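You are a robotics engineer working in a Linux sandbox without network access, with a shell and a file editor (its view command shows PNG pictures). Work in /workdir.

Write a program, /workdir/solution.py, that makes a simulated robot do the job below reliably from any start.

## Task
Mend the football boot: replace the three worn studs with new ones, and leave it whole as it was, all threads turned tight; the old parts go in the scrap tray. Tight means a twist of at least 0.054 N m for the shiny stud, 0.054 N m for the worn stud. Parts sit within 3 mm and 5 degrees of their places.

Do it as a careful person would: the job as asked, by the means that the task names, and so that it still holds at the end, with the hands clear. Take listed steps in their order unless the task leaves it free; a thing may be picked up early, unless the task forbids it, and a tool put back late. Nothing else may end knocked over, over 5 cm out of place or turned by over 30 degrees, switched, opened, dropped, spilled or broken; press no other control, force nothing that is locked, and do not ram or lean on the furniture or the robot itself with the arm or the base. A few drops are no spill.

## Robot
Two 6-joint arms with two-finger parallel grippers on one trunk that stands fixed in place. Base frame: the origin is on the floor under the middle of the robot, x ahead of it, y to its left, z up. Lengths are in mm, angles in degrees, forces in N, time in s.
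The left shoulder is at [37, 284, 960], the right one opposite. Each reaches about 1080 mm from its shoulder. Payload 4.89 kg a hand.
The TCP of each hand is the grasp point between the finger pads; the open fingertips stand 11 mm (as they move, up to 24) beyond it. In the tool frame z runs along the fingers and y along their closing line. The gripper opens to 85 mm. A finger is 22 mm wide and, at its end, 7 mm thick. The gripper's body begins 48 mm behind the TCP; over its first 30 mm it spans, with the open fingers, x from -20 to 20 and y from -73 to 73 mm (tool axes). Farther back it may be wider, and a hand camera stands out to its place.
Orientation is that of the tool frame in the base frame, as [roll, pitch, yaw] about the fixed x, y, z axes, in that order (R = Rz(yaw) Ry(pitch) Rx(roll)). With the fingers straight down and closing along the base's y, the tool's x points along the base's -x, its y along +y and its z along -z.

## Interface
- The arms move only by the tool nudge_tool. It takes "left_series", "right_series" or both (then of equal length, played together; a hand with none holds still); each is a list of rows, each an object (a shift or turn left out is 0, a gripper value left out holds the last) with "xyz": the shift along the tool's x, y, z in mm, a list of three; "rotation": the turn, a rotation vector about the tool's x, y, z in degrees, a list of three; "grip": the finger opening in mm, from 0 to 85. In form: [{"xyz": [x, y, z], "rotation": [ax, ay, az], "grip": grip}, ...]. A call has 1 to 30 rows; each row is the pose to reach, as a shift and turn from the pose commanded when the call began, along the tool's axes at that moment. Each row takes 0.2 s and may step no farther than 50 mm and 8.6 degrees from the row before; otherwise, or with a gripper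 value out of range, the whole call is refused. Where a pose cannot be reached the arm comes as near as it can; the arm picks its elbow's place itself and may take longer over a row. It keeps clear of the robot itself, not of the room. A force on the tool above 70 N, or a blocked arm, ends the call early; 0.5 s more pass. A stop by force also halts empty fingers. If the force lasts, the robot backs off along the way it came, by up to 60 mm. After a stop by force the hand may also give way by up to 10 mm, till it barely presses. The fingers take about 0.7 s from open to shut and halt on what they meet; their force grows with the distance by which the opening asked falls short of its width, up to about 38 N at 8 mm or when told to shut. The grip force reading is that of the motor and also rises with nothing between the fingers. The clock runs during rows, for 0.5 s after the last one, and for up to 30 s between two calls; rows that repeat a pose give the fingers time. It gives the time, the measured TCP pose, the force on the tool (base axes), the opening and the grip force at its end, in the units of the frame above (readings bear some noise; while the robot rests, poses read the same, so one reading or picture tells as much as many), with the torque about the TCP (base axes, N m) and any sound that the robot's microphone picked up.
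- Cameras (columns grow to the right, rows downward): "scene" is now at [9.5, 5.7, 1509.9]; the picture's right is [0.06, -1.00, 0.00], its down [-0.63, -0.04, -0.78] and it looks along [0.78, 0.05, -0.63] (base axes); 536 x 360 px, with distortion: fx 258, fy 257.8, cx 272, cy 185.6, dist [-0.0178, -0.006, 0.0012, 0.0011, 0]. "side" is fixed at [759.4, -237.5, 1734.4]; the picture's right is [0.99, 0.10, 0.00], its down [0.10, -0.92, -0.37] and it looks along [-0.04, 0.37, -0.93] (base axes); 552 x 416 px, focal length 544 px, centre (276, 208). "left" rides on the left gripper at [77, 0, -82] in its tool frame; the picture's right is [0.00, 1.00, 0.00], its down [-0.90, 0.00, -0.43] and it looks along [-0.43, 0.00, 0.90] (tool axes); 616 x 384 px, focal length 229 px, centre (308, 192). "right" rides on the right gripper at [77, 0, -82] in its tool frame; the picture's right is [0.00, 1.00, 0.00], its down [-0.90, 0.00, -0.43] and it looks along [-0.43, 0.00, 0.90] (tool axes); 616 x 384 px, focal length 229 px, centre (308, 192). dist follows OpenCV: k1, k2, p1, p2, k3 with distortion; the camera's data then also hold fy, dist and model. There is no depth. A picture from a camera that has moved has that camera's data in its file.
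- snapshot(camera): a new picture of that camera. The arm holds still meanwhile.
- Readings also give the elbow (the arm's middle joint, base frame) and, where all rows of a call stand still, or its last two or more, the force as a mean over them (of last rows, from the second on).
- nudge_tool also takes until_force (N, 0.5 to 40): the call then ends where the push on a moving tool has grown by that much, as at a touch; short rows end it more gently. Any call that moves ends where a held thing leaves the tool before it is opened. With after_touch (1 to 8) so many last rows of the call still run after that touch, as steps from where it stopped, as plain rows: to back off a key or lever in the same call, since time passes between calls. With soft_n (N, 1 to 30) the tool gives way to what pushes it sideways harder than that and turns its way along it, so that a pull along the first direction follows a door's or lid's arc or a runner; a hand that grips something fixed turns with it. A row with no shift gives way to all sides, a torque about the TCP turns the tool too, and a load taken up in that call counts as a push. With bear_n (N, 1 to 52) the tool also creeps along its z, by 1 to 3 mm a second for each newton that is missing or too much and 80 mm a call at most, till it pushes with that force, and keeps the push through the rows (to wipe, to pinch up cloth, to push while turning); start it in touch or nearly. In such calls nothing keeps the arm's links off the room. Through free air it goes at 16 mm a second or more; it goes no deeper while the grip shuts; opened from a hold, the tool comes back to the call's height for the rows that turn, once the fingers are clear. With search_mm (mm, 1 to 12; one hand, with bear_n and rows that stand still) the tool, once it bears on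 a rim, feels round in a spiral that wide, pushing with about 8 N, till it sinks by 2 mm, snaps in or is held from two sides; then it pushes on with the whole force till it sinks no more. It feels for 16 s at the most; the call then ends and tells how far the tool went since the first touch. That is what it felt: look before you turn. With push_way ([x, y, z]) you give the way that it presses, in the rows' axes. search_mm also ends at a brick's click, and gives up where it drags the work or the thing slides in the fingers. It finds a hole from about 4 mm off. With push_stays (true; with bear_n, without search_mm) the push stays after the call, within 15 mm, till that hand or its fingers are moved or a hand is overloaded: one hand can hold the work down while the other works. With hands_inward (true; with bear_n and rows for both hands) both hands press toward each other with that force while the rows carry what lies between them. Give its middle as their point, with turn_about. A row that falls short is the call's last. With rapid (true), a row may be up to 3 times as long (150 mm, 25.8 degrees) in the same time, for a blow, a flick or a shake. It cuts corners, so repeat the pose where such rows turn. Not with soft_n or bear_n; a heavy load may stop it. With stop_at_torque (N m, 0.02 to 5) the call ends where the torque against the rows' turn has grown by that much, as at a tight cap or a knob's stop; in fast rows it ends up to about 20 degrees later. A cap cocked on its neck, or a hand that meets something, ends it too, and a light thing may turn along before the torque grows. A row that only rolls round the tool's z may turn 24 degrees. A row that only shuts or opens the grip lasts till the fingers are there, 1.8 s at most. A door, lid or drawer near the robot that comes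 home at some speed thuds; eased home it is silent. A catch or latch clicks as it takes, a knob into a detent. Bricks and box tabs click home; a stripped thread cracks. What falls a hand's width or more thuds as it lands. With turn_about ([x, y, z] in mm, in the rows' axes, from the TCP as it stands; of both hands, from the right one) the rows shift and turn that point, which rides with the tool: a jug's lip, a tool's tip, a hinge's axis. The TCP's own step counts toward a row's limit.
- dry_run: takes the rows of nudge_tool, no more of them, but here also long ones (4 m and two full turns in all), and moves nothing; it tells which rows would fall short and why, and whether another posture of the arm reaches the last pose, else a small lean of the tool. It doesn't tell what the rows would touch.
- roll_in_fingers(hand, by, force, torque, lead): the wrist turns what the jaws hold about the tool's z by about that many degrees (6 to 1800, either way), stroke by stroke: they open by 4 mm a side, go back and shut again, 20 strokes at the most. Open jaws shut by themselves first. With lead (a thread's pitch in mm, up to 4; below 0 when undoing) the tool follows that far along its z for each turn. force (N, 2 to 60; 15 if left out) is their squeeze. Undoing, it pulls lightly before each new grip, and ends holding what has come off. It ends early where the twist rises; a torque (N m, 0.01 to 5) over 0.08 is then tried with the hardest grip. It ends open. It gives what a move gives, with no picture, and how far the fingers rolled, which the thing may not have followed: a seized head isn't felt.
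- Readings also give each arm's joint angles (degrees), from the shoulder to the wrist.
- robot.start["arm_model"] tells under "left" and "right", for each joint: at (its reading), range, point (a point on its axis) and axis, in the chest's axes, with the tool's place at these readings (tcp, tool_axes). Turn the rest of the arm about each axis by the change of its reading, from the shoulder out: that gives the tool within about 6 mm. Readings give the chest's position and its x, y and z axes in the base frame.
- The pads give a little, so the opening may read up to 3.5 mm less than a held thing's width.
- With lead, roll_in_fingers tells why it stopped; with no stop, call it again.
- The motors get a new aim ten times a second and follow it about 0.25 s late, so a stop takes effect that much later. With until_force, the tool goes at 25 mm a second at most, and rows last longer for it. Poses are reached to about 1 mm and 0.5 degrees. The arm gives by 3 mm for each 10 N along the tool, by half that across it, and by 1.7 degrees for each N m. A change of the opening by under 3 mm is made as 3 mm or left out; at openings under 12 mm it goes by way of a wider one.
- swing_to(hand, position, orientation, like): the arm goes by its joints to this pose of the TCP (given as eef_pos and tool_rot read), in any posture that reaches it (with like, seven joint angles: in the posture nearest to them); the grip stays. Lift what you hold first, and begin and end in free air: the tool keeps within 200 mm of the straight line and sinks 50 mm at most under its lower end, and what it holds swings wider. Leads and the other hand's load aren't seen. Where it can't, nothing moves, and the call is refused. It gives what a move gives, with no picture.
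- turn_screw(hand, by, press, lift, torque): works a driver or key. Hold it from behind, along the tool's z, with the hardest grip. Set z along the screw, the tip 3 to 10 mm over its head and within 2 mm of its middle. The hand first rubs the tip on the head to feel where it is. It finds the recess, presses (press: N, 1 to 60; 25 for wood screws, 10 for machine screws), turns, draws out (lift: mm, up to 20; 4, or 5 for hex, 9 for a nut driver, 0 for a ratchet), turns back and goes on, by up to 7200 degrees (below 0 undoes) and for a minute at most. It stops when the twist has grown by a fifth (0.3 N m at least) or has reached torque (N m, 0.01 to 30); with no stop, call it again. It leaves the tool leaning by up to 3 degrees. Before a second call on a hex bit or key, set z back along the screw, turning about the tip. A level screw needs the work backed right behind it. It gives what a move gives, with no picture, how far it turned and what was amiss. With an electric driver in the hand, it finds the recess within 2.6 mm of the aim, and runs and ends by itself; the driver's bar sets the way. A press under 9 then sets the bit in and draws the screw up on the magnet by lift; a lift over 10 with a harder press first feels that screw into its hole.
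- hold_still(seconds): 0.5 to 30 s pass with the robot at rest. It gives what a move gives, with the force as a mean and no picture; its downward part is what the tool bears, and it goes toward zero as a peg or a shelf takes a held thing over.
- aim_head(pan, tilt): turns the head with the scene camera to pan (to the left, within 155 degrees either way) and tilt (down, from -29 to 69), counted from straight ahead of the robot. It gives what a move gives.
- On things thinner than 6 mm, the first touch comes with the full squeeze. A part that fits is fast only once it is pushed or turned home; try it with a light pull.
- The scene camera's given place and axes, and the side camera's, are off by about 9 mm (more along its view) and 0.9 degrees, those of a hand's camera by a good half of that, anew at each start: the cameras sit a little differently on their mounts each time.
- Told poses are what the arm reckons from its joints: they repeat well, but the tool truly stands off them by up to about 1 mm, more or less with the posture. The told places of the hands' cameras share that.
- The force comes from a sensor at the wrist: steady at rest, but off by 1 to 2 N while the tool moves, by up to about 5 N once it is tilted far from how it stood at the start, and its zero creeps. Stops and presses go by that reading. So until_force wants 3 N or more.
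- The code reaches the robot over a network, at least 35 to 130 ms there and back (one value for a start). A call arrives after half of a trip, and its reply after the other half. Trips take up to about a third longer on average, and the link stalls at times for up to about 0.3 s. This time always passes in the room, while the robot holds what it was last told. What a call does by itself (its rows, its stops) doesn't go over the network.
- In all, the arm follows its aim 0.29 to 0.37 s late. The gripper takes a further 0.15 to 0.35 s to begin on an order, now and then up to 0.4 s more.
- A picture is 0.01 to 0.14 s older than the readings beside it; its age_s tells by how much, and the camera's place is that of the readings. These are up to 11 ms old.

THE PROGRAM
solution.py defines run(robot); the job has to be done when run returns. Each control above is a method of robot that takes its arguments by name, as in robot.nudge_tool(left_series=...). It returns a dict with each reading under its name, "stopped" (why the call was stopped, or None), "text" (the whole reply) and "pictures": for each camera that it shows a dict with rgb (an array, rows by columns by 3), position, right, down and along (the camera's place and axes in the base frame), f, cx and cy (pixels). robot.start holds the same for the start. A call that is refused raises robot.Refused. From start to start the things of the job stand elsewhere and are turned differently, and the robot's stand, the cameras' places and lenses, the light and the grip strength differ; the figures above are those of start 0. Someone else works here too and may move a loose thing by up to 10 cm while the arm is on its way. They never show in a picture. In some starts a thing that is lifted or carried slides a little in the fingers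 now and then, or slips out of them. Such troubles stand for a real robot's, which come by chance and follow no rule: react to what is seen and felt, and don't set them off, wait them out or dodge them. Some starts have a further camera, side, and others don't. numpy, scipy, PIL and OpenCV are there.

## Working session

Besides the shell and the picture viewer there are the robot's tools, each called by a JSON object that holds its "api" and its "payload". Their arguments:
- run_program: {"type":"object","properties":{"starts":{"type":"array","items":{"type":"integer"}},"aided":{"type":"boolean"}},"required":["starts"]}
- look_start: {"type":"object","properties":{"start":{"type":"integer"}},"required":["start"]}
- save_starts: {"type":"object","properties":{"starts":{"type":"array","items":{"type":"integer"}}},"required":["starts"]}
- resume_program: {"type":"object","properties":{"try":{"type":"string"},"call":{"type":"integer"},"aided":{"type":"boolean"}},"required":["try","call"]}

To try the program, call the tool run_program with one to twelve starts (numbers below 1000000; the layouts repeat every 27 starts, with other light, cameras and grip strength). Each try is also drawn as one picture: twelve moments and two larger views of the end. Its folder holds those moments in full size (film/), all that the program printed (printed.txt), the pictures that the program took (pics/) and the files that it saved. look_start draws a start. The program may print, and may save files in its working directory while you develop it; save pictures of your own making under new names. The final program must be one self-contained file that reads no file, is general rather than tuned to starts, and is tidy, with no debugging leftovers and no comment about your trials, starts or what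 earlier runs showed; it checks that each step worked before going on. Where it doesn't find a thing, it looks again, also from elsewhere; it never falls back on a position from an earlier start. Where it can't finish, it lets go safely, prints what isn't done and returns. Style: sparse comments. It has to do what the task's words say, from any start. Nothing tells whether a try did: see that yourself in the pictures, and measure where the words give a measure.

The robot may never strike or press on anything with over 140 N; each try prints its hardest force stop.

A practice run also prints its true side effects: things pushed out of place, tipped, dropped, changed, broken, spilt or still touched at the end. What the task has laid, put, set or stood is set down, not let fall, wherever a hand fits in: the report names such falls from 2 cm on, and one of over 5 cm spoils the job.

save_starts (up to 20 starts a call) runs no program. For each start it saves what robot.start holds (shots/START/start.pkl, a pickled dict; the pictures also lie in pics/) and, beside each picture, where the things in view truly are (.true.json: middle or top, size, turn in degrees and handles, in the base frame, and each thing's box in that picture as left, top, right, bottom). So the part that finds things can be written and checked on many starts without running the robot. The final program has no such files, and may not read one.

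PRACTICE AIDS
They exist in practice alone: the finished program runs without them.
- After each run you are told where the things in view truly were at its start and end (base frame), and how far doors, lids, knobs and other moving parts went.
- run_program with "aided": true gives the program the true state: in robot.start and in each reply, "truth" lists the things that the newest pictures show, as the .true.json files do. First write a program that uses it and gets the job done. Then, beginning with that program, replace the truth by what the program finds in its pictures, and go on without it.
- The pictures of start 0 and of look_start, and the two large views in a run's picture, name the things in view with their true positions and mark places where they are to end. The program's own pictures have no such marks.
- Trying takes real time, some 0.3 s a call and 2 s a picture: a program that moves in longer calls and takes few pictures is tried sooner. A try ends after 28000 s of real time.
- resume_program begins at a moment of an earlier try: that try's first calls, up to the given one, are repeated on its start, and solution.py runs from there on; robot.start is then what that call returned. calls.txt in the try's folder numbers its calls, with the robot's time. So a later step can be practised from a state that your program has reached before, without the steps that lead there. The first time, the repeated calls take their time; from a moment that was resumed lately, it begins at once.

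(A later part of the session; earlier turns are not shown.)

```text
truly, parts that move: brown carton right bottom flap turns from 90 (shut) to 0 (open) degrees: -0 at the start, -0 to -0 on the way, -0 at the end; brown carton back bottom flap turns from 90 (shut) to 0 (open) degrees: 0 at the start, 0 to 0 on the way, 0 at the end; brown carton right wall turns from 90 (shut) to 0 (open) degrees: 2 at the start, 2 to 2 on the way, 2 at the end; brown carton right top flap turns from 90 (shut) to 0 (open) degrees: -0 at the start, -0 to -0 on the way, -0 at the end; brown carton back top flap turns from 90 (shut) to 0 (open) degrees: 0 at the start, 0 to 0 on the way, 0 at the end
090 w15.9 [ 0.4 -0.3  0.6]
   twist 2155 0.080 w15.9 [ 0.2 -0.3  0.7]
   twist 2157 0.090 w15.9 [ 0.2 -0.2  0.4]
   twist 2158 0.090 w15.9 [ 0.3 -0.1  0.5]
   twist 2160 0.100 w15.9 [ 0.  -0.2  0.6]
   twist 2161 0.175 w15.9 [-0.3 -0.1  1. ]
tight at 2161
== [558] t=1252.7 supply [716. -56.]
   loose new table [ 873.9 -119.2  750.1] t90 1.20;
      true err [-0.3 -0.3  1.1] tilt 90
pick [ 873.9 -119.2  750.1] merit 8.3 lean 17 open 33 short -0.3 True [ 0.  -0.3  1.2]
   held 1.09 w24.0 [ 6.8 -7.  19.2] [-0.09  0.99  0.06] moved [-0.6 -0.2  1. ] 9
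      true centre err (tool) [0.3 0.1 0.6] tilt 90 mine 84
set down True 1.2 [691.6  78.5 770.4]
== [580] t=1308.1 supply [716. -56.]
   track 5 0.71 [-0.7 -0.7] 0.0
survey left 12 [-1.   8.  -0.5  0.3  0.1 -0.3] boss 901.4 mat 740.6 {'plate': array([796., -38.]), 'rack': array([ 817., -156.]), 'tray': array([818., 104.])} [('s', 830.3, -7.2), ('s', 889.9, -64.3), ('e', 715.3, -56.8), ('s', 715.9, -16.0), ('s', 830.4, -65.9), ('s', 890.6, -11.5)]
   loose new table [688.   70.9 749.5] t90 0.98;
      true err [-0.4 -0.7  0.5] tilt 90
   track 2 0.66 [-0.3  0. ] 0.0
   stud in: 0.19 True [3.2 0.5 0.9] flat -7
pick [688.   70.9 749.5] merit 7.2 lean 60 open 29 short -0.0 True [-0.3  0.9  3.3]
   held 0.49 w18.4 [ 0.1 -0.  27.9] [-0.5   0.   -0.87] moved [ 0.7 -0.4  0.5] 0
      true centre err (tool) [1.3 0.3 0.7] tilt 1 mine 0
insert [0. 0. 0.] True [0.3 0.2 0.2] sweep 80 lean 30 [ 3.9  2.2 -2. ]
   pull 2.0: -1.1
   pull 3.5: 2.2
   pull 5.0: 4.0
== [645] t=1431.4 drive_home [715. -57.]
   track 4 0.69 [-0.4  1.4] -0.4
   stud in: 0.97 True [ 1.1 -0.4 -0.2] flat 2
strokes left [715.7 -55.8 901.4] sweep 340 lean 0 t 1438.9
   grip 80 w15.9 e-0.6 F[-0.7  1.5  0.2]
   grip 80 w15.9 e-0.2 F[-0.4  1.7  0.3]
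   pull 2.0: 5.3
   twist 2155 -0.089 w15.9 [-0.1  1.7 -0.3]
   twist 2157 0.081 w15.9 [-0.1  1.3 -0.4]
   twist 2159 0.101 w15.9 [-0.3  1.6 -0.1]
   twist 2160 0.101 w15.9 [ 0.2  1.7 -0.3]
   twist 2162 0.091 w15.9 [-0.2  1.1  0.3]
   twist 2163 0.166 w15.9 [0.2 1.6 0.1]
tight at 2163
== [702] t=1549.3 _insp
   track 5 0.74 [ 0.2 -0.6] 0.5
   stud in: 0.81 True [ 0.2 -0.1  0. ] flat 7
   track 5 0.73 [-0.1 -0.2] -0.6
   stud in: 0.75 True [ 0.2 -0.3 -0.1] flat 5
   track 4 0.76 [-0.1 -0.9] 0.0
   stud in: 0.82 True [ 0.   0.6 -0.4] flat -0
   loose worn tray [788.7 107.5 754.6] t38 1.01; worn tray [843.5 100.5 753.9] t37 0.96; worn tray [814.2  98.8 753.7] t37 0.85;
The boot is mended.
wall 1981 cpu 135 sim 1599.7

start 34: the program ran to its end; ended at 1769 s after 826 calls; force stops 0; side effects: none; picture: runs/016_start34/film.png
truly, at the start (base frame, mm): shiny stud middle [740.0, -232.0, 749.0], turned -32.0 degrees; shiny stud middle [716.0, -65.0, 909.0], turned 0.0 degrees; shiny stud middle [831.0, -114.0, 909.0], turned 0.0 degrees; shiny stud middle [879.0, -232.0, 749.0], turned -91.0 degrees; shiny stud middle [790.0, -240.0, 749.0], turned -64.0 degrees; shiny stud middle [891.0, -59.0, 909.0], turned 0.0 degrees; worn stud middle [716.0, -106.0, 906.0], turned 0.0 degrees; worn stud middle [831.0, -56.0, 906.0], turned 0.0 degrees; worn stud middle [891.0, -113.0, 906.0], turned 0.0 degrees; scrap tray top [838.0, 64.0, 745.0], turned -2.0 degrees; navy cream jar middle [673.0, 163.0, 761.0], turned -90.0 degrees; brown carton right bottom flap middle [683.0, 305.0, 745.0], turned to -0.0 degrees (shut 90.0, open 0.0); brown cream jar middle [674.0, -336.0, 769.0], turned 0.0 degrees; brown carton back bottom flap middle [679.0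, 340.0, 752.0], turned to 0.0 degrees (shut 90.0, open 0.0); suede brush middle [783.0, 163.0, 760.0], turned -2.0 degrees
truly, at the end (base frame, mm): shiny stud middle [891.0, -113.0, 909.0], turned -164.0 degrees; shiny stud middle [716.0, -64.0, 909.0], turned 0.0 degrees; shiny stud middle [831.0, -114.0, 909.0], turned 0.0 degrees; shiny stud middle [716.0, -105.0, 909.0], turned 0.0 degrees; shiny stud middle [831.0, -56.0, 909.0], turned -172.0 degrees; shiny stud middle [891.0, -59.0, 909.0], turned 0.0 degrees; worn stud middle [836.0, 60.0, 753.0], turned 123.0 degrees; worn stud middle [865.0, 62.0, 753.0], turned 106.0 degrees; worn stud middle [809.0, 63.0, 753.0], turned -73.0 degrees; scrap tray top [838.0, 64.0, 745.0], turned -2.0 degrees; brown cream jar middle [674.0, -336.0, 769.0], turned 0.0 degrees
truly, parts that move: brown carton right bottom flap turns from 90 (shut) to 0 (open) degrees: -0 at the start, -0 to -0 on the way, -0 at the end; brown carton back bottom flap turns from 90 (shut) to 0 (open) degrees: 0 at the start, 0 to 0 on the way, 0 at the end; brown carton right wall turns from 90 (shut) to 0 (open) degrees: 2 at the start, 2 to 2 on the way, 2 at the end; brown carton right top flap turns from 90 (shut) to 0 (open) degrees: -0 at the start, -0 to -0 on the way, -0 at the end; brown carton back top flap turns from 90 (shut) to 0 (open) degrees: 0 at the start, 0 to 0 on the way, 0 at the end
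true err [ 2.9 -2.1  1.2] tilt 90
   track 5 0.77 [-0.3  1.3] 0.0
   stud in: 0.14 True [-3.6 -1.8 -4.1] flat -2
pick [ 675.5 -211.7  750.2] merit 0.0 lean 32 open 25 short -0.4 True [ 1.1 -1.   3.1]
Trouble: the fingers did not get round a stud
== [644] t=1437.2 use
   track 5 0.87 [ 0.3 -1.1] -0.2
survey right 14 [-1.6  4.6  1.7 -0.3 -0.1 -0.4] boss 901.7 mat 740.9 {'plate': array([794., -83.]), 'rack': array([ 821., -196.]), 'tray': array([838.,  65.])} [('e', 715.1, -105.2), ('s', 831.1, -55.4), ('s', 890.0, -112.8), ('s', 830.4, -113.8), ('s', 715.9, -63.5), ('s', 890.4, -58.9)]
== [673] t=1481.0 supply [ 715. -105.]
   loose new table [ 667.4 -204.   749.2] t90 1.09;
      true err [-0.8  0.7  0.2] tilt 90
   track 2 0.74 [-1.  -0.1] 0.0
   stud in: 0.22 True [3.8 0.6 0.7] flat 0
pick [ 667.4 -204.   749.2] merit 7.7 lean 60 open 29 short -0.3 True [ 0.8 -0.2  0.2]
   held 0.74 w18.4 [-1.  -0.  27.4] [-0.5   0.   -0.86] moved [ 0.6 -0.5  0.5] 0
      true centre err (tool) [-0.6 -0.6 -0. ] tilt 0 mine 0
insert [0. 0. 0.] True [0.7 0.3 1.4] sweep 80 lean 30 [ 3.9 -1.5  1.5]
   pull 2.0: 3.4
   pull 3.5: 7.8
== [709] t=1545.3 drive_home [ 714. -105.]
   track 4 0.81 [0.3 0.1] 0.2
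   stud in: 1.00 True [0.2 1.3 0.1] flat 2
strokes right [ 714.6 -103.9  901.7] sweep 336 lean 0 t 1552.1
   grip 80 w15.9 e-1.1 F[-0.1 -4.1  1.2]
   grip 80 w15.9 e-0.8 F[ 3.9 -0.8  0.4]
   pull 2.0: 2.9
   pull 3.5: 8.6
   twist 2155 -0.070 w15.9 [ 0.2 -0.3  0.7]
   twist 2157 0.120 w15.9 [ 0.1 -0.7  0.5]
   twist 2159 0.110 w15.9 [ 0.4 -0.7  0.4]
   twist 2160 0.110 w15.9 [ 0.3 -0.7  0.3]
   twist 2162 0.120 w15.9 [-0.1 -1.   0.4]
   twist 2163 0.110 w15.9 [-0.2 -1.2  0.4]
   twist 2165 0.215 w15.9 [-0.4 -0.6  0.9]
tight at 2165
== [768] t=1669.5 _insp
   track 6 0.80 [ 0.2 -0.7] -0.0
   stud in: 0.93 True [-0.7  1.   0. ] flat 2
   track 5 0.92 [-0.1 -0.2] 0.2
   stud in: 1.04 True [ 0.1 -0.4  0. ] flat 1
   track 5 0.87 [ 0.2 -0. ] -0.2
   stud in: 1.00 True [ 0.1 -0.1 -0.5] flat -1
   track 6 0.78 [0.8 0.7] -0.0
survey left 12 [-8.5 -0.4  5.1 -0.7  0.   0.2] boss 901.7 mat 740.9 {'plate': array([795., -83.]), 'rack': array([ 821., -195.]), 'tray': array([839.,  65.])} [('s', 717.1, -105.2), ('s', 831.5, -55.1), ('s', 890.6, -112.4), ('s', 830.9, -113.5), ('s', 716.3, -63.5), ('s', 890.8, -58.4)]
   loose worn tray [864.   62.  754.5] t40 0.93; worn tray [810.2  63.6 754.9] t43 0.89; worn tray [835.6  60.1 754.6] t39 0.85;
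The boot is mended.
wall 2070 cpu 102 sim 1769.0

start 36: the program ran to its end; ended at 1770 s after 875 calls; force stops 0; side effects: none; picture: runs/016_start36/film.png
truly, at the start (base frame, mm): shiny stud middle [775.0, -143.0, 749.0], turned 71.0 degrees; shiny stud middle [716.0, 35.0, 909.0], turned 0.0 degrees; shiny stud middle [831.0, -14.0, 909.0], turned 0.0 degrees; shiny stud middle [730.0, -117.0, 749.0], turned -38.0 degrees; shiny stud middle [827.0, -66.0, 749.0], turned 57.0 degrees; shiny stud middle [891.0, 41.0, 909.0], turned 0.0 degrees; worn stud middle [716.0, -6.0, 906.0], turned 0.0 degrees; worn stud middle [831.0, 44.0, 906.0], turned 0.0 degrees; worn stud middle [891.0, -13.0, 906.0], turned 0.0 degrees; scrap tray top [844.0, 155.0, 745.0], turned 1.0 degrees; navy cream jar middle [673.0, 263.0, 761.0], turned -90.0 degrees
truly, at the end (base frame, mm): shiny stud middle [831.0, 44.0, 909.0], turned -149.0 degrees; shiny stud middle [716.0, 35.0, 909.0], turned 0.0 degrees; shiny stud middle [831.0, -14.0, 909.0], turned 0.0 degrees; shiny stud middle [891.0, -13.0, 909.0], turned 166.0 degrees; shiny stud middle [716.0, -6.0, 909.0], turned -155.0 degrees; shiny stud middle [891.0, 41.0, 909.0], turned 0.0 degrees; worn stud middle [844.0, 154.0, 754.0], turned 76.0 degrees; worn stud middle [876.0, 155.0, 754.0], turned 90.0 degrees; worn stud middle [814.0, 150.0, 753.0], turned 51.0 degrees; scrap tray top [844.0, 155.0, 745.0], turned 1.0 degrees; spacer middle [658.0, -468.0, 757.0], turned -90.0 degrees; thumb nut middle [658.0, -412.0, 747.0], turned -90.0 degrees
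truly, parts that move: brown carton back bottom flap turns from 90 (shut) to 0 (open) degrees: 0 at the start, 0 to 0 on the way, 0 at the end; brown carton right wall turns from 90 (shut) to 0 (open) degrees: 2 at the start, 2 to 2 on the way, 2 at the end; brown carton right top flap turns from 90 (shut) to 0 (open) degrees: -0 at the start, -0 to -0 on the way, -0 at the end; brown carton back top flap turns from 90 (shut) to 0 (open) degrees: 0 at the start, 0 to 0 on the way, 0 at the end; brown carton right bottom flap turns from 90 (shut) to 0 (open) degrees: -0 at the start, -0 to -0 on the way, -0 at the end
ip 80 w15.9 e0.1 F[-1.3  3.   0.6]
   pull 2.0: 3.0
   pull 3.5: 7.5
   twist 2149 -0.090 w15.9 [-0.7  0.4  0.5]
   twist 2152 0.080 w15.9 [-0.5  0.3  0.1]
   twist 2153 0.080 w15.9 [-0.3 -0.4  0.6]
   twist 2155 0.090 w15.9 [-0.4 -0.1  0.4]
   twist 2156 0.090 w15.9 [-0.5 -0.2  0.8]
   twist 2158 0.090 w15.9 [-0.9  0.   0.9]
   twist 2159 0.080 w15.9 [-0.7 -0.1  0.5]
   twist 2161 0.080 w15.9 [-1.5 -0.1  0.7]
   twist 2162 0.130 w15.9 [-0.5 -0.1  0.6]
   twist 2164 0.230 w16.5 [-0.5  0.   1. ]
tight at 2164
== [725] t=1473.1 supply [717.  -7.]
   loose new table [827.7 -65.4 749.2] t95 1.23;
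      true err [0.  1.  0.3] tilt 90
pick [827.7 -65.4 749.2] merit 8.6 lean 15 open 33 short -0.8 True [ 0.  -0.8  0.4]
   held 1.07 w22.9 [-2.5  6.7 19.3] [ 0.52 -0.85 -0.1 ] moved [0.1 0.2 0.1] 4
      true centre err (tool) [-0.8  0.3 -0.2] tilt 91 mine 91
set down True 0.3 [701.6 118.6 768.5]
== [749] t=1531.0 supply [717.  -7.]
   loose new table [702.2 117.2 748.1] t90 0.99;
      true err [-1.1 -1.  -0.9] tilt 90
   track 5 0.65 [-1.6  0.1] -0.1
   stud in: 0.12 True [2.  0.5 0. ] flat 16
pick [702.2 117.2 748.1] merit 5.4 lean 52 open 29 short -0.7 True [ 1.8 -2.7  3.5]
   held 1.11 w18.3 [ 0.3 -0.  26.6] [ 0.61 -0.   -0.79] moved [-0.7 -0.3 -0.5] 0
      true centre err (tool) [-1.7 -0.2 -1.2] tilt 2 mine 1
insert [0. 0. 0.] True [ 0.2 -0.1  0.5] sweep 80 lean 38 [-0.7 -0.6  0.3]
   pull 2.0: 1.0
   pull 3.5: 8.0
== [785] t=1599.4 drive_home [715.  -7.]
   track 3 0.80 [ 1.2 -0.8] 0.0
   stud in: 0.96 True [-0.9  0.3 -0.4] flat -1
strokes left [715.6  -7.8 901.9] sweep 336 lean 0 t 1606.5
   grip 80 w15.9 e0.1 F[-0.5  0.   0.7]
   grip 80 w15.9 e0.3 F[-0.9 -0.2  0.5]
   pull 2.0: 4.7
   twist 2149 -0.061 w15.9 [-0.3  1.1  0.3]
   twist 2151 0.059 w15.9 [-0.9  0.7  3.1]
   twist 2153 0.079 w15.9 [-0.8  0.4  2.8]
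   twist 2154 0.100 w15.9 [-0.9  0.2  2.9]
   twist 2156 0.099 w15.9 [-0.6  0.6  3.1]
   twist 2157 0.099 w15.9 [-0.7  0.5  3. ]
   twist 2159 0.109 w15.9 [-0.8  0.7  3.3]
   twist 2160 0.149 w15.9 [-1.1  0.8  3.3]
tight at 2160
== [844] t=1718.4 _insp
   track 4 0.83 [-0.1 -0.2] 0.1
   stud in: 0.96 True [ 0.4 -0.  -0.6] flat 2
   track 5 0.85 [0.  0.3] 0.1
   stud in: 0.99 True [ 0.7  0.2 -0.1] flat 5
   track 5 0.84 [0.5 0.3] 0.1
   stud in: 0.94 True [-0.4 -0.4 -0.5] flat 4
   loose worn tray [875.3 152.6 755.2] t0 1.20; worn tray [843.3 152.1 755. ] t0 1.12; worn tray [814.7 148.  753.6] t41 1.01;
The boot is mended.
wall 2065 cpu 107 sim 1769.7

start 46: the program ran to its end; ended at 1607 s after 722 calls; force stops 0; side effects: none; picture: runs/016_start46/film.png
truly, at the start (base frame, mm): shiny stud middle [748.0, 31.0, 749.0], turned 127.0 degrees; shiny stud middle [716.0, 135.0, 909.0], turned 0.0 degrees; shiny stud middle [831.0, 86.0, 909.0], turned 0.0 degrees; shiny stud middle [806.0, 31.0, 749.0], turned -171.0 degrees; shiny stud middle [852.0, 34.0, 749.0], turned -131.0 degrees; shiny stud middle [891.0, 141.0, 909.0], turned 0.0 degrees; worn stud middle [716.0, 94.0, 906.0], turned 0.0 degrees; worn stud middle [831.0, 144.0, 906.0], turned 0.0 degrees; worn stud middle [891.0, 87.0, 906.0], turned 0.0 degrees; scrap tray top [839.0, 255.0, 745.0], turned 0.0 degrees; navy cream jar middle [673.0, 363.0, 761.0], turned -90.0 degrees; suede brush middle [783.0, 363.0, 760.0], turned -2.0 degrees; football boot middle [819.0, 115.0, 822.0], turned 0.0 degrees; brown carton right bottom flap middle [683.0, 505.0, 745.0], turned to -0.0 degrees (shut 90.0, open 0.0); scrap tray middle [839.0, 255.0, 754.0], turned 0.0 degrees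; brown carton back bottom flap middle [679.0, 540.0, 752.0], turned to 0.0 degrees (shut 90.0, open 0.0)
truly, at the end (base frame, mm): shiny stud middle [891.0, 86.0, 909.0], turned 45.0 degrees; shiny stud middle [716.0, 135.0, 909.0], turned 0.0 degrees; shiny stud middle [831.0, 85.0, 909.0], turned 0.0 degrees; shiny stud middle [831.0, 143.0, 909.0], turned 170.0 degrees; shiny stud middle [716.0, 94.0, 909.0], turned -77.0 degrees; shiny stud middle [891.0, 140.0, 909.0], turned 0.0 degrees; worn stud middle [839.0, 255.0, 754.0], turned 90.0 degrees; worn stud middle [870.0, 256.0, 754.0], turned 90.0 degrees; worn stud middle [810.0, 251.0, 753.0], turned 42.0 degrees; scrap tray top [839.0, 255.0, 745.0], turned 0.0 degrees; spacer middle [658.0, -368.0, 757.0], turned -90.0 degrees; navy cream jar middle [673.0, 363.0, 761.0], turned -90.0 degrees; sole brush middle [663.0, -465.0, 760.0], turned -88.0 degrees
truly, parts that move: brown carton right bottom flap turns from 90 (shut) to 0 (open) degrees: -0 at the start, -0 to -0 on the way, -0 at the end; brown carton back bottom flap turns from 90 (shut) to 0 (open) degrees: 0 at the start, 0 to 0 on the way, 0 at the end; brown carton right top flap turns from 90 (shut) to 0 (open) degrees: -0 at the start, -0 to -0 on the way, -0 at the end; brown carton back top flap turns from 90 (shut) to 0 (open) degrees: 0 at the start, 0 to 0 on the way, 0 at the end; brown carton right wall turns from 90 (shut) to 0 (open) degrees: 2 at the start, 2 to 2 on the way, 2 at the end
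.6] sweep 80 lean 42 [-0.2  0.8  0.6]
   pull 2.0: 4.3
== [518] t=1184.5 drive_home [831. 143.]
   track 4 0.86 [-0.5 -0. ] 0.3
   stud in: 1.08 True [0.8 0.3 0.4] flat -1
strokes left [831.3 143.6 901.2] sweep 340 lean 0 t 1192.0
   grip 80 w16.1 e0.3 F[-1.2  3.   0.7]
   grip 80 w16.1 e0.1 F[-0.5  0.1  0.5]
   pull 2.0: 4.8
   twist 2155 -0.090 w16.1 [-0.7  0.8 -0.1]
   twist 2157 0.060 w16.1 [-1.   0.2 -1.9]
   twist 2159 0.090 w16.1 [-0.8  0.3 -2.7]
   twist 2160 0.080 w16.1 [-1.4  0.2 -3.2]
   twist 2162 0.140 w16.1 [-1.6  0.6 -3. ]
tight at 2162
== [574] t=1311.8 supply [716.  94.]
   loose new table [852.2  34.  749.3] t90 1.20;
      true err [0.6 0.7 0.3] tilt 90
pick [852.2  34.  749.3] merit 4.0 lean 18 open 33 short -0.2 True [-1.1  0.7  1.6]
   held 0.97 w16.4 [-4.2  0.6 24.7] [ 0.95 -0.12 -0.27] moved [-1.8  2.4 -0.6] 38
      true centre err (tool) [-2.  -0.2  1.2] tilt 81 mine 90
set down True 0.9 [708.7 221.8 772.4]
== [597] t=1366.0 supply [716.  94.]
   loose new table [708.1 220.3 749.4] t90 1.19;
      true err [ 0.5 -0.4  0.4] tilt 90
   track 5 0.76 [-0.4  0.3] -0.4
   stud in: 0.18 True [ 1.8 -2.3  0.7] flat 22
pick [708.1 220.3 749.4] merit 5.0 lean 48 open 29 short -0.0 True [ 0.4  0.4 -0.2]
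   held 0.66 w18.5 [ 3.3 -0.  28.9] [-0.67  0.   -0.74] moved [ 0.5 -0.8  0.4] 0
      true centre err (tool) [ 0.  -0.4  0.9] tilt 0 mine 0
insert [0. 0. 0.] True [0.  0.2 0.6] sweep 80 lean 42 [-1.   0.6  0.6]
   pull 2.0: 3.7
== [632] t=1429.5 drive_home [716.  94.]
   track 4 0.72 [0.2 0. ] 0.1
   stud in: 1.07 True [0.  0.1 0.6] flat -3
strokes left [716.2  94.2 901.2] sweep 336 lean 0 t 1437.0
   grip 80 w16.1 e0.1 F[-0.2  0.4  0.7]
   grip 80 w16.1 e0.1 F[-0.2  0.4  0.2]
   pull 2.0: 3.5
   pull 3.5: 6.0
   twist 2152 -0.090 w16.1 [-0.5  0.7  0.4]
   twist 2154 0.090 w16.1 [-0.1  0.3  0.4]
   twist 2156 0.050 w16.1 [-0.8  0.5  0.5]
   twist 2157 0.060 w16.1 [-0.7  0.5  0.5]
   twist 2159 0.080 w16.1 [-0.6  0.6  0.5]
   twist 2160 0.110 w16.1 [-0.2  0.6  0.5]
   twist 2162 0.200 w16.1 [-0.8  0.   0.7]
tight at 2162
== [691] t=1553.7 _insp
   track 6 0.88 [0. 0.] 0.3
   stud in: 1.03 True [-0.2 -0.2  0. ] flat 1
   track 5 0.90 [ 0.4 -0.1] 0.0
   stud in: 1.00 True [-0.1 -0.   0.6] flat 3
   track 6 0.85 [-0.4  0.5] -0.3
   stud in: 0.97 True [ 0.1 -0.2  0.1] flat 4
   loose worn tray [869.7 256.2 755.6] t0 1.17; worn tray [838.5 255.3 755.6] t0 1.11; worn tray [811.4 251.2 754.4] t42 1.03;
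The boot is mended.
wall 1866 cpu 92 sim 1606.9

start 50: the program ran to its end; ended at 1731 s after 834 calls; force stops 0; side effects: none; picture: runs/016_start50/film.png
truly, at the start (base frame, mm): shiny stud middle [715.0, -129.0, 749.0], turned -120.0 degrees; shiny stud middle [716.0, 35.0, 909.0], turned 0.0 degrees; shiny stud middle [831.0, -14.0, 909.0], turned 0.0 degrees; shiny stud middle [818.0, -105.0, 768.0], turned -90.0 degrees; shiny stud middle [903.0, -119.0, 749.0], turned -154.0 degrees; shiny stud middle [891.0, 41.0, 909.0], turned 0.0 degrees; worn stud middle [716.0, -6.0, 906.0], turned 0.0 degrees; worn stud middle [831.0, 44.0, 906.0], turned 0.0 degrees; worn stud middle [891.0, -13.0, 906.0], turned 0.0 degrees; scrap tray top [818.0, 155.0, 745.0], turned 0.0 degrees; brown cream jar middle [674.0, -236.0, 769.0], turned 0.0 degrees; shine brush middle [712.0, -313.0, 768.0], turned 0.0 degrees; black cream jar middle [752.0, -236.0, 769.0], turned 0.0 degrees; navy cream jar middle [673.0, 263.0, 761.0], turned -90.0 degrees; dauber brush middle [818.0, -233.0, 787.0], turned -90.0 degrees; dauber brush middle [818.0, -313.0, 787.0], turned -90.0 degrees
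truly, at the end (base frame, mm): shiny stud middle [831.0, 44.0, 909.0], turned 30.0 degrees; shiny stud middle [716.0, 35.0, 909.0], turned 0.0 degrees; shiny stud middle [831.0, -14.0, 909.0], turned 0.0 degrees; shiny stud middle [891.0, -13.0, 909.0], turned -155.0 degrees; shiny stud middle [716.0, -6.0, 909.0], turned -94.0 degrees; shiny stud middle [891.0, 41.0, 909.0], turned 0.0 degrees; worn stud middle [818.0, 155.0, 754.0], turned 90.0 degrees; worn stud middle [850.0, 154.0, 754.0], turned 90.0 degrees; worn stud middle [789.0, 151.0, 753.0], turned 27.0 degrees; scrap tray top [818.0, 155.0, 745.0], turned 0.0 degrees
truly, parts that move: brown carton right bottom flap turns from 90 (shut) to 0 (open) degrees: -0 at the start, -0 to -0 on the way, -0 at the end; brown carton back bottom flap turns from 90 (shut) to 0 (open) degrees: 0 at the start, 0 to 0 on the way, 0 at the end; brown carton right wall turns from 90 (shut) to 0 (open) degrees: 2 at the start, 2 to 2 on the way, 2 at the end; brown carton right top flap turns from 90 (shut) to 0 (open) degrees: -0 at the start, -0 to -0 on the way, -0 at the end
2149 -0.070 w16.1 [ 0.2  0.3 -0.6]
   twist 2151 0.090 w16.1 [-0.6  0.2 -3.4]
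   twist 2153 0.110 w16.1 [-1.3  0.1 -3.9]
   twist 2154 0.110 w16.1 [-1.1  0.3 -3.8]
   twist 2156 0.110 w16.1 [-0.9  0.4 -3.8]
   twist 2157 0.110 w16.1 [-1.1  0.5 -3.6]
   twist 2159 0.100 w16.1 [-1.4  0.1 -3.5]
   twist 2160 0.110 w16.1 [-1.2  0.1 -3.7]
   twist 2162 0.110 w16.1 [-1.1  0.4 -4.1]
   twist 2163 0.155 w16.1 [-1.1  0.2 -3.4]
tight at 2163
== [680] t=1401.0 supply [716.  -6.]
   loose new table [ 902.2 -118.5  748.3] t90 1.07;
      true err [-0.1  0.8 -0.7] tilt 90
pick [ 902.2 -118.5  748.3] merit 12.1 lean 0 open 29 short -1.4 True [1.3 1.1 1.4]
   held 1.09 w20.0 [-2.9  0.9 18.3] [ 0.98 -0.19  0.  ] moved [-0.2 -0.3  0.1] 5
      true centre err (tool) [0.4 0.3 1.6] tilt 91 mine 90
set down True -2.1 [710.1 123.4 766.4]
== [704] t=1473.1 supply [716.  -6.]
   loose new table [707.  125.3 750.3] t93 1.14;
      true err [0.8 0.1 1.3] tilt 90
   track 5 0.87 [-0.  -0.1] 0.3
   stud in: 0.17 True [ 3.8  1.9 -2.2] flat -18
pick [707.  125.3 750.3] merit 4.7 lean 52 open 25 short -0.3 True [ 2.6  1.6 -1.7]
   held 1.25 w18.5 [-0.9  0.  27.3] [ 0.66 -0.   -0.75] moved [-0.1  0.4 -0.1] 0
      true centre err (tool) [ 0.7 -0.  -0.5] tilt 2 mine 0
insert [0. 0. 0.] True [ 0.3 -0.2  0.4] sweep 80 lean 41 [1.2 0.2 0.5]
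   pull 2.0: 4.7
== [741] t=1547.1 drive_home [716.  -6.]
   track 3 0.83 [-0.2  0. ] -0.1
   stud in: 1.06 True [ 0.4  0.3 -0.2] flat -2
strokes left [716.1  -5.5 902.8] sweep 336 lean 0 t 1554.4
   grip 80 w16.1 e-0.5 F[-0.6  0.  -0.2]
   grip 80 w16.1 e-0.2 F[-1.9  3.6  0.1]
   pull 2.0: 5.2
   twist 2146 -0.050 w16.1 [-0.4  0.9  0.1]
   twist 2149 0.120 w16.1 [-0.5  0.8 -0.8]
   twist 2150 0.100 w16.1 [-0.4  0.5 -3.2]
   twist 2152 0.090 w16.1 [-0.6  0.6 -4.1]
   twist 2153 0.090 w16.1 [-0.8  0.2 -3.6]
   twist 2155 0.100 w16.1 [-1.4  0.2 -3.2]
   twist 2156 0.120 w16.1 [-1.6  0.2 -3.3]
   twist 2158 0.060 w16.1 [-1.5  0.3 -3.6]
   twist 2159 0.115 w16.1 [-1.3  0.  -2.9]
   twist 2161 0.255 w16.4 [-0.2  0.1 -0.5]
tight at 2161
== [803] t=1677.8 _insp
   track 4 0.88 [0.  0.1] 0.0
   stud in: 1.01 True [-0.3  0.5 -0.3] flat 1
   track 5 0.89 [ 0.  -0.4] -0.2
   stud in: 1.00 True [-0.2  0.7 -0.2] flat 3
   track 5 0.90 [-0.  -0.1] 0.0
   stud in: 1.10 True [-0.2 -0.1  0.4] flat 2
   loose worn tray [849.5 154.5 756.4] t0 1.28; worn tray [818.  155.1 756.6] t0 1.16; worn tray [789.6 150.9 755.2] t39 1.07;
The boot is mended.
wall 2082 cpu 93 sim 1730.7
```

```bash
cd /workdir; ls; wc -l src/*.py solution.py; cat dev/build.py; ls runs | tail -20
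```

```text
dev
pics
runs
shots
solution.py
src
src_v14
src_v15
start0
v
   314 src/a_core.py
   212 src/b_fit.py
    71 src/c_calib.py
   351 src/d_scene.py
   243 src/e_plan.py
   129 src/f_turn.py
   556 src/g_job.py
  1963 solution.py
  3839 total
import sys,glob
src=''.join(open(f).read() for f in sorted(glob.glob('/workdir/src/*.py')))
if sys.argv[1]=='final':
    src=''.join(l for l in src.splitlines(True) if not l.rstrip().endswith('#D'))
else:
    src+='\nSAVE=True\nCAP=3000\nOLD=False\nRESUME=%r\n'%(sys.argv[2] if len(sys.argv)>2 else None)+open('/workdir/dev/hook.py').read()
compile(src,'solution.py','exec')
open('/workdir/solution.py','w').write(src); print(len(src.splitlines()),'lines')
014_start0
014_start2
015_start28
015_start31
015_start35
015_start40
015_start41
015_start43
016_start30
016_start34
016_start36
016_start37
016_start44
016_start46
016_start47
016_start48
016_start49
016_start50
016_start67
016_start68
```

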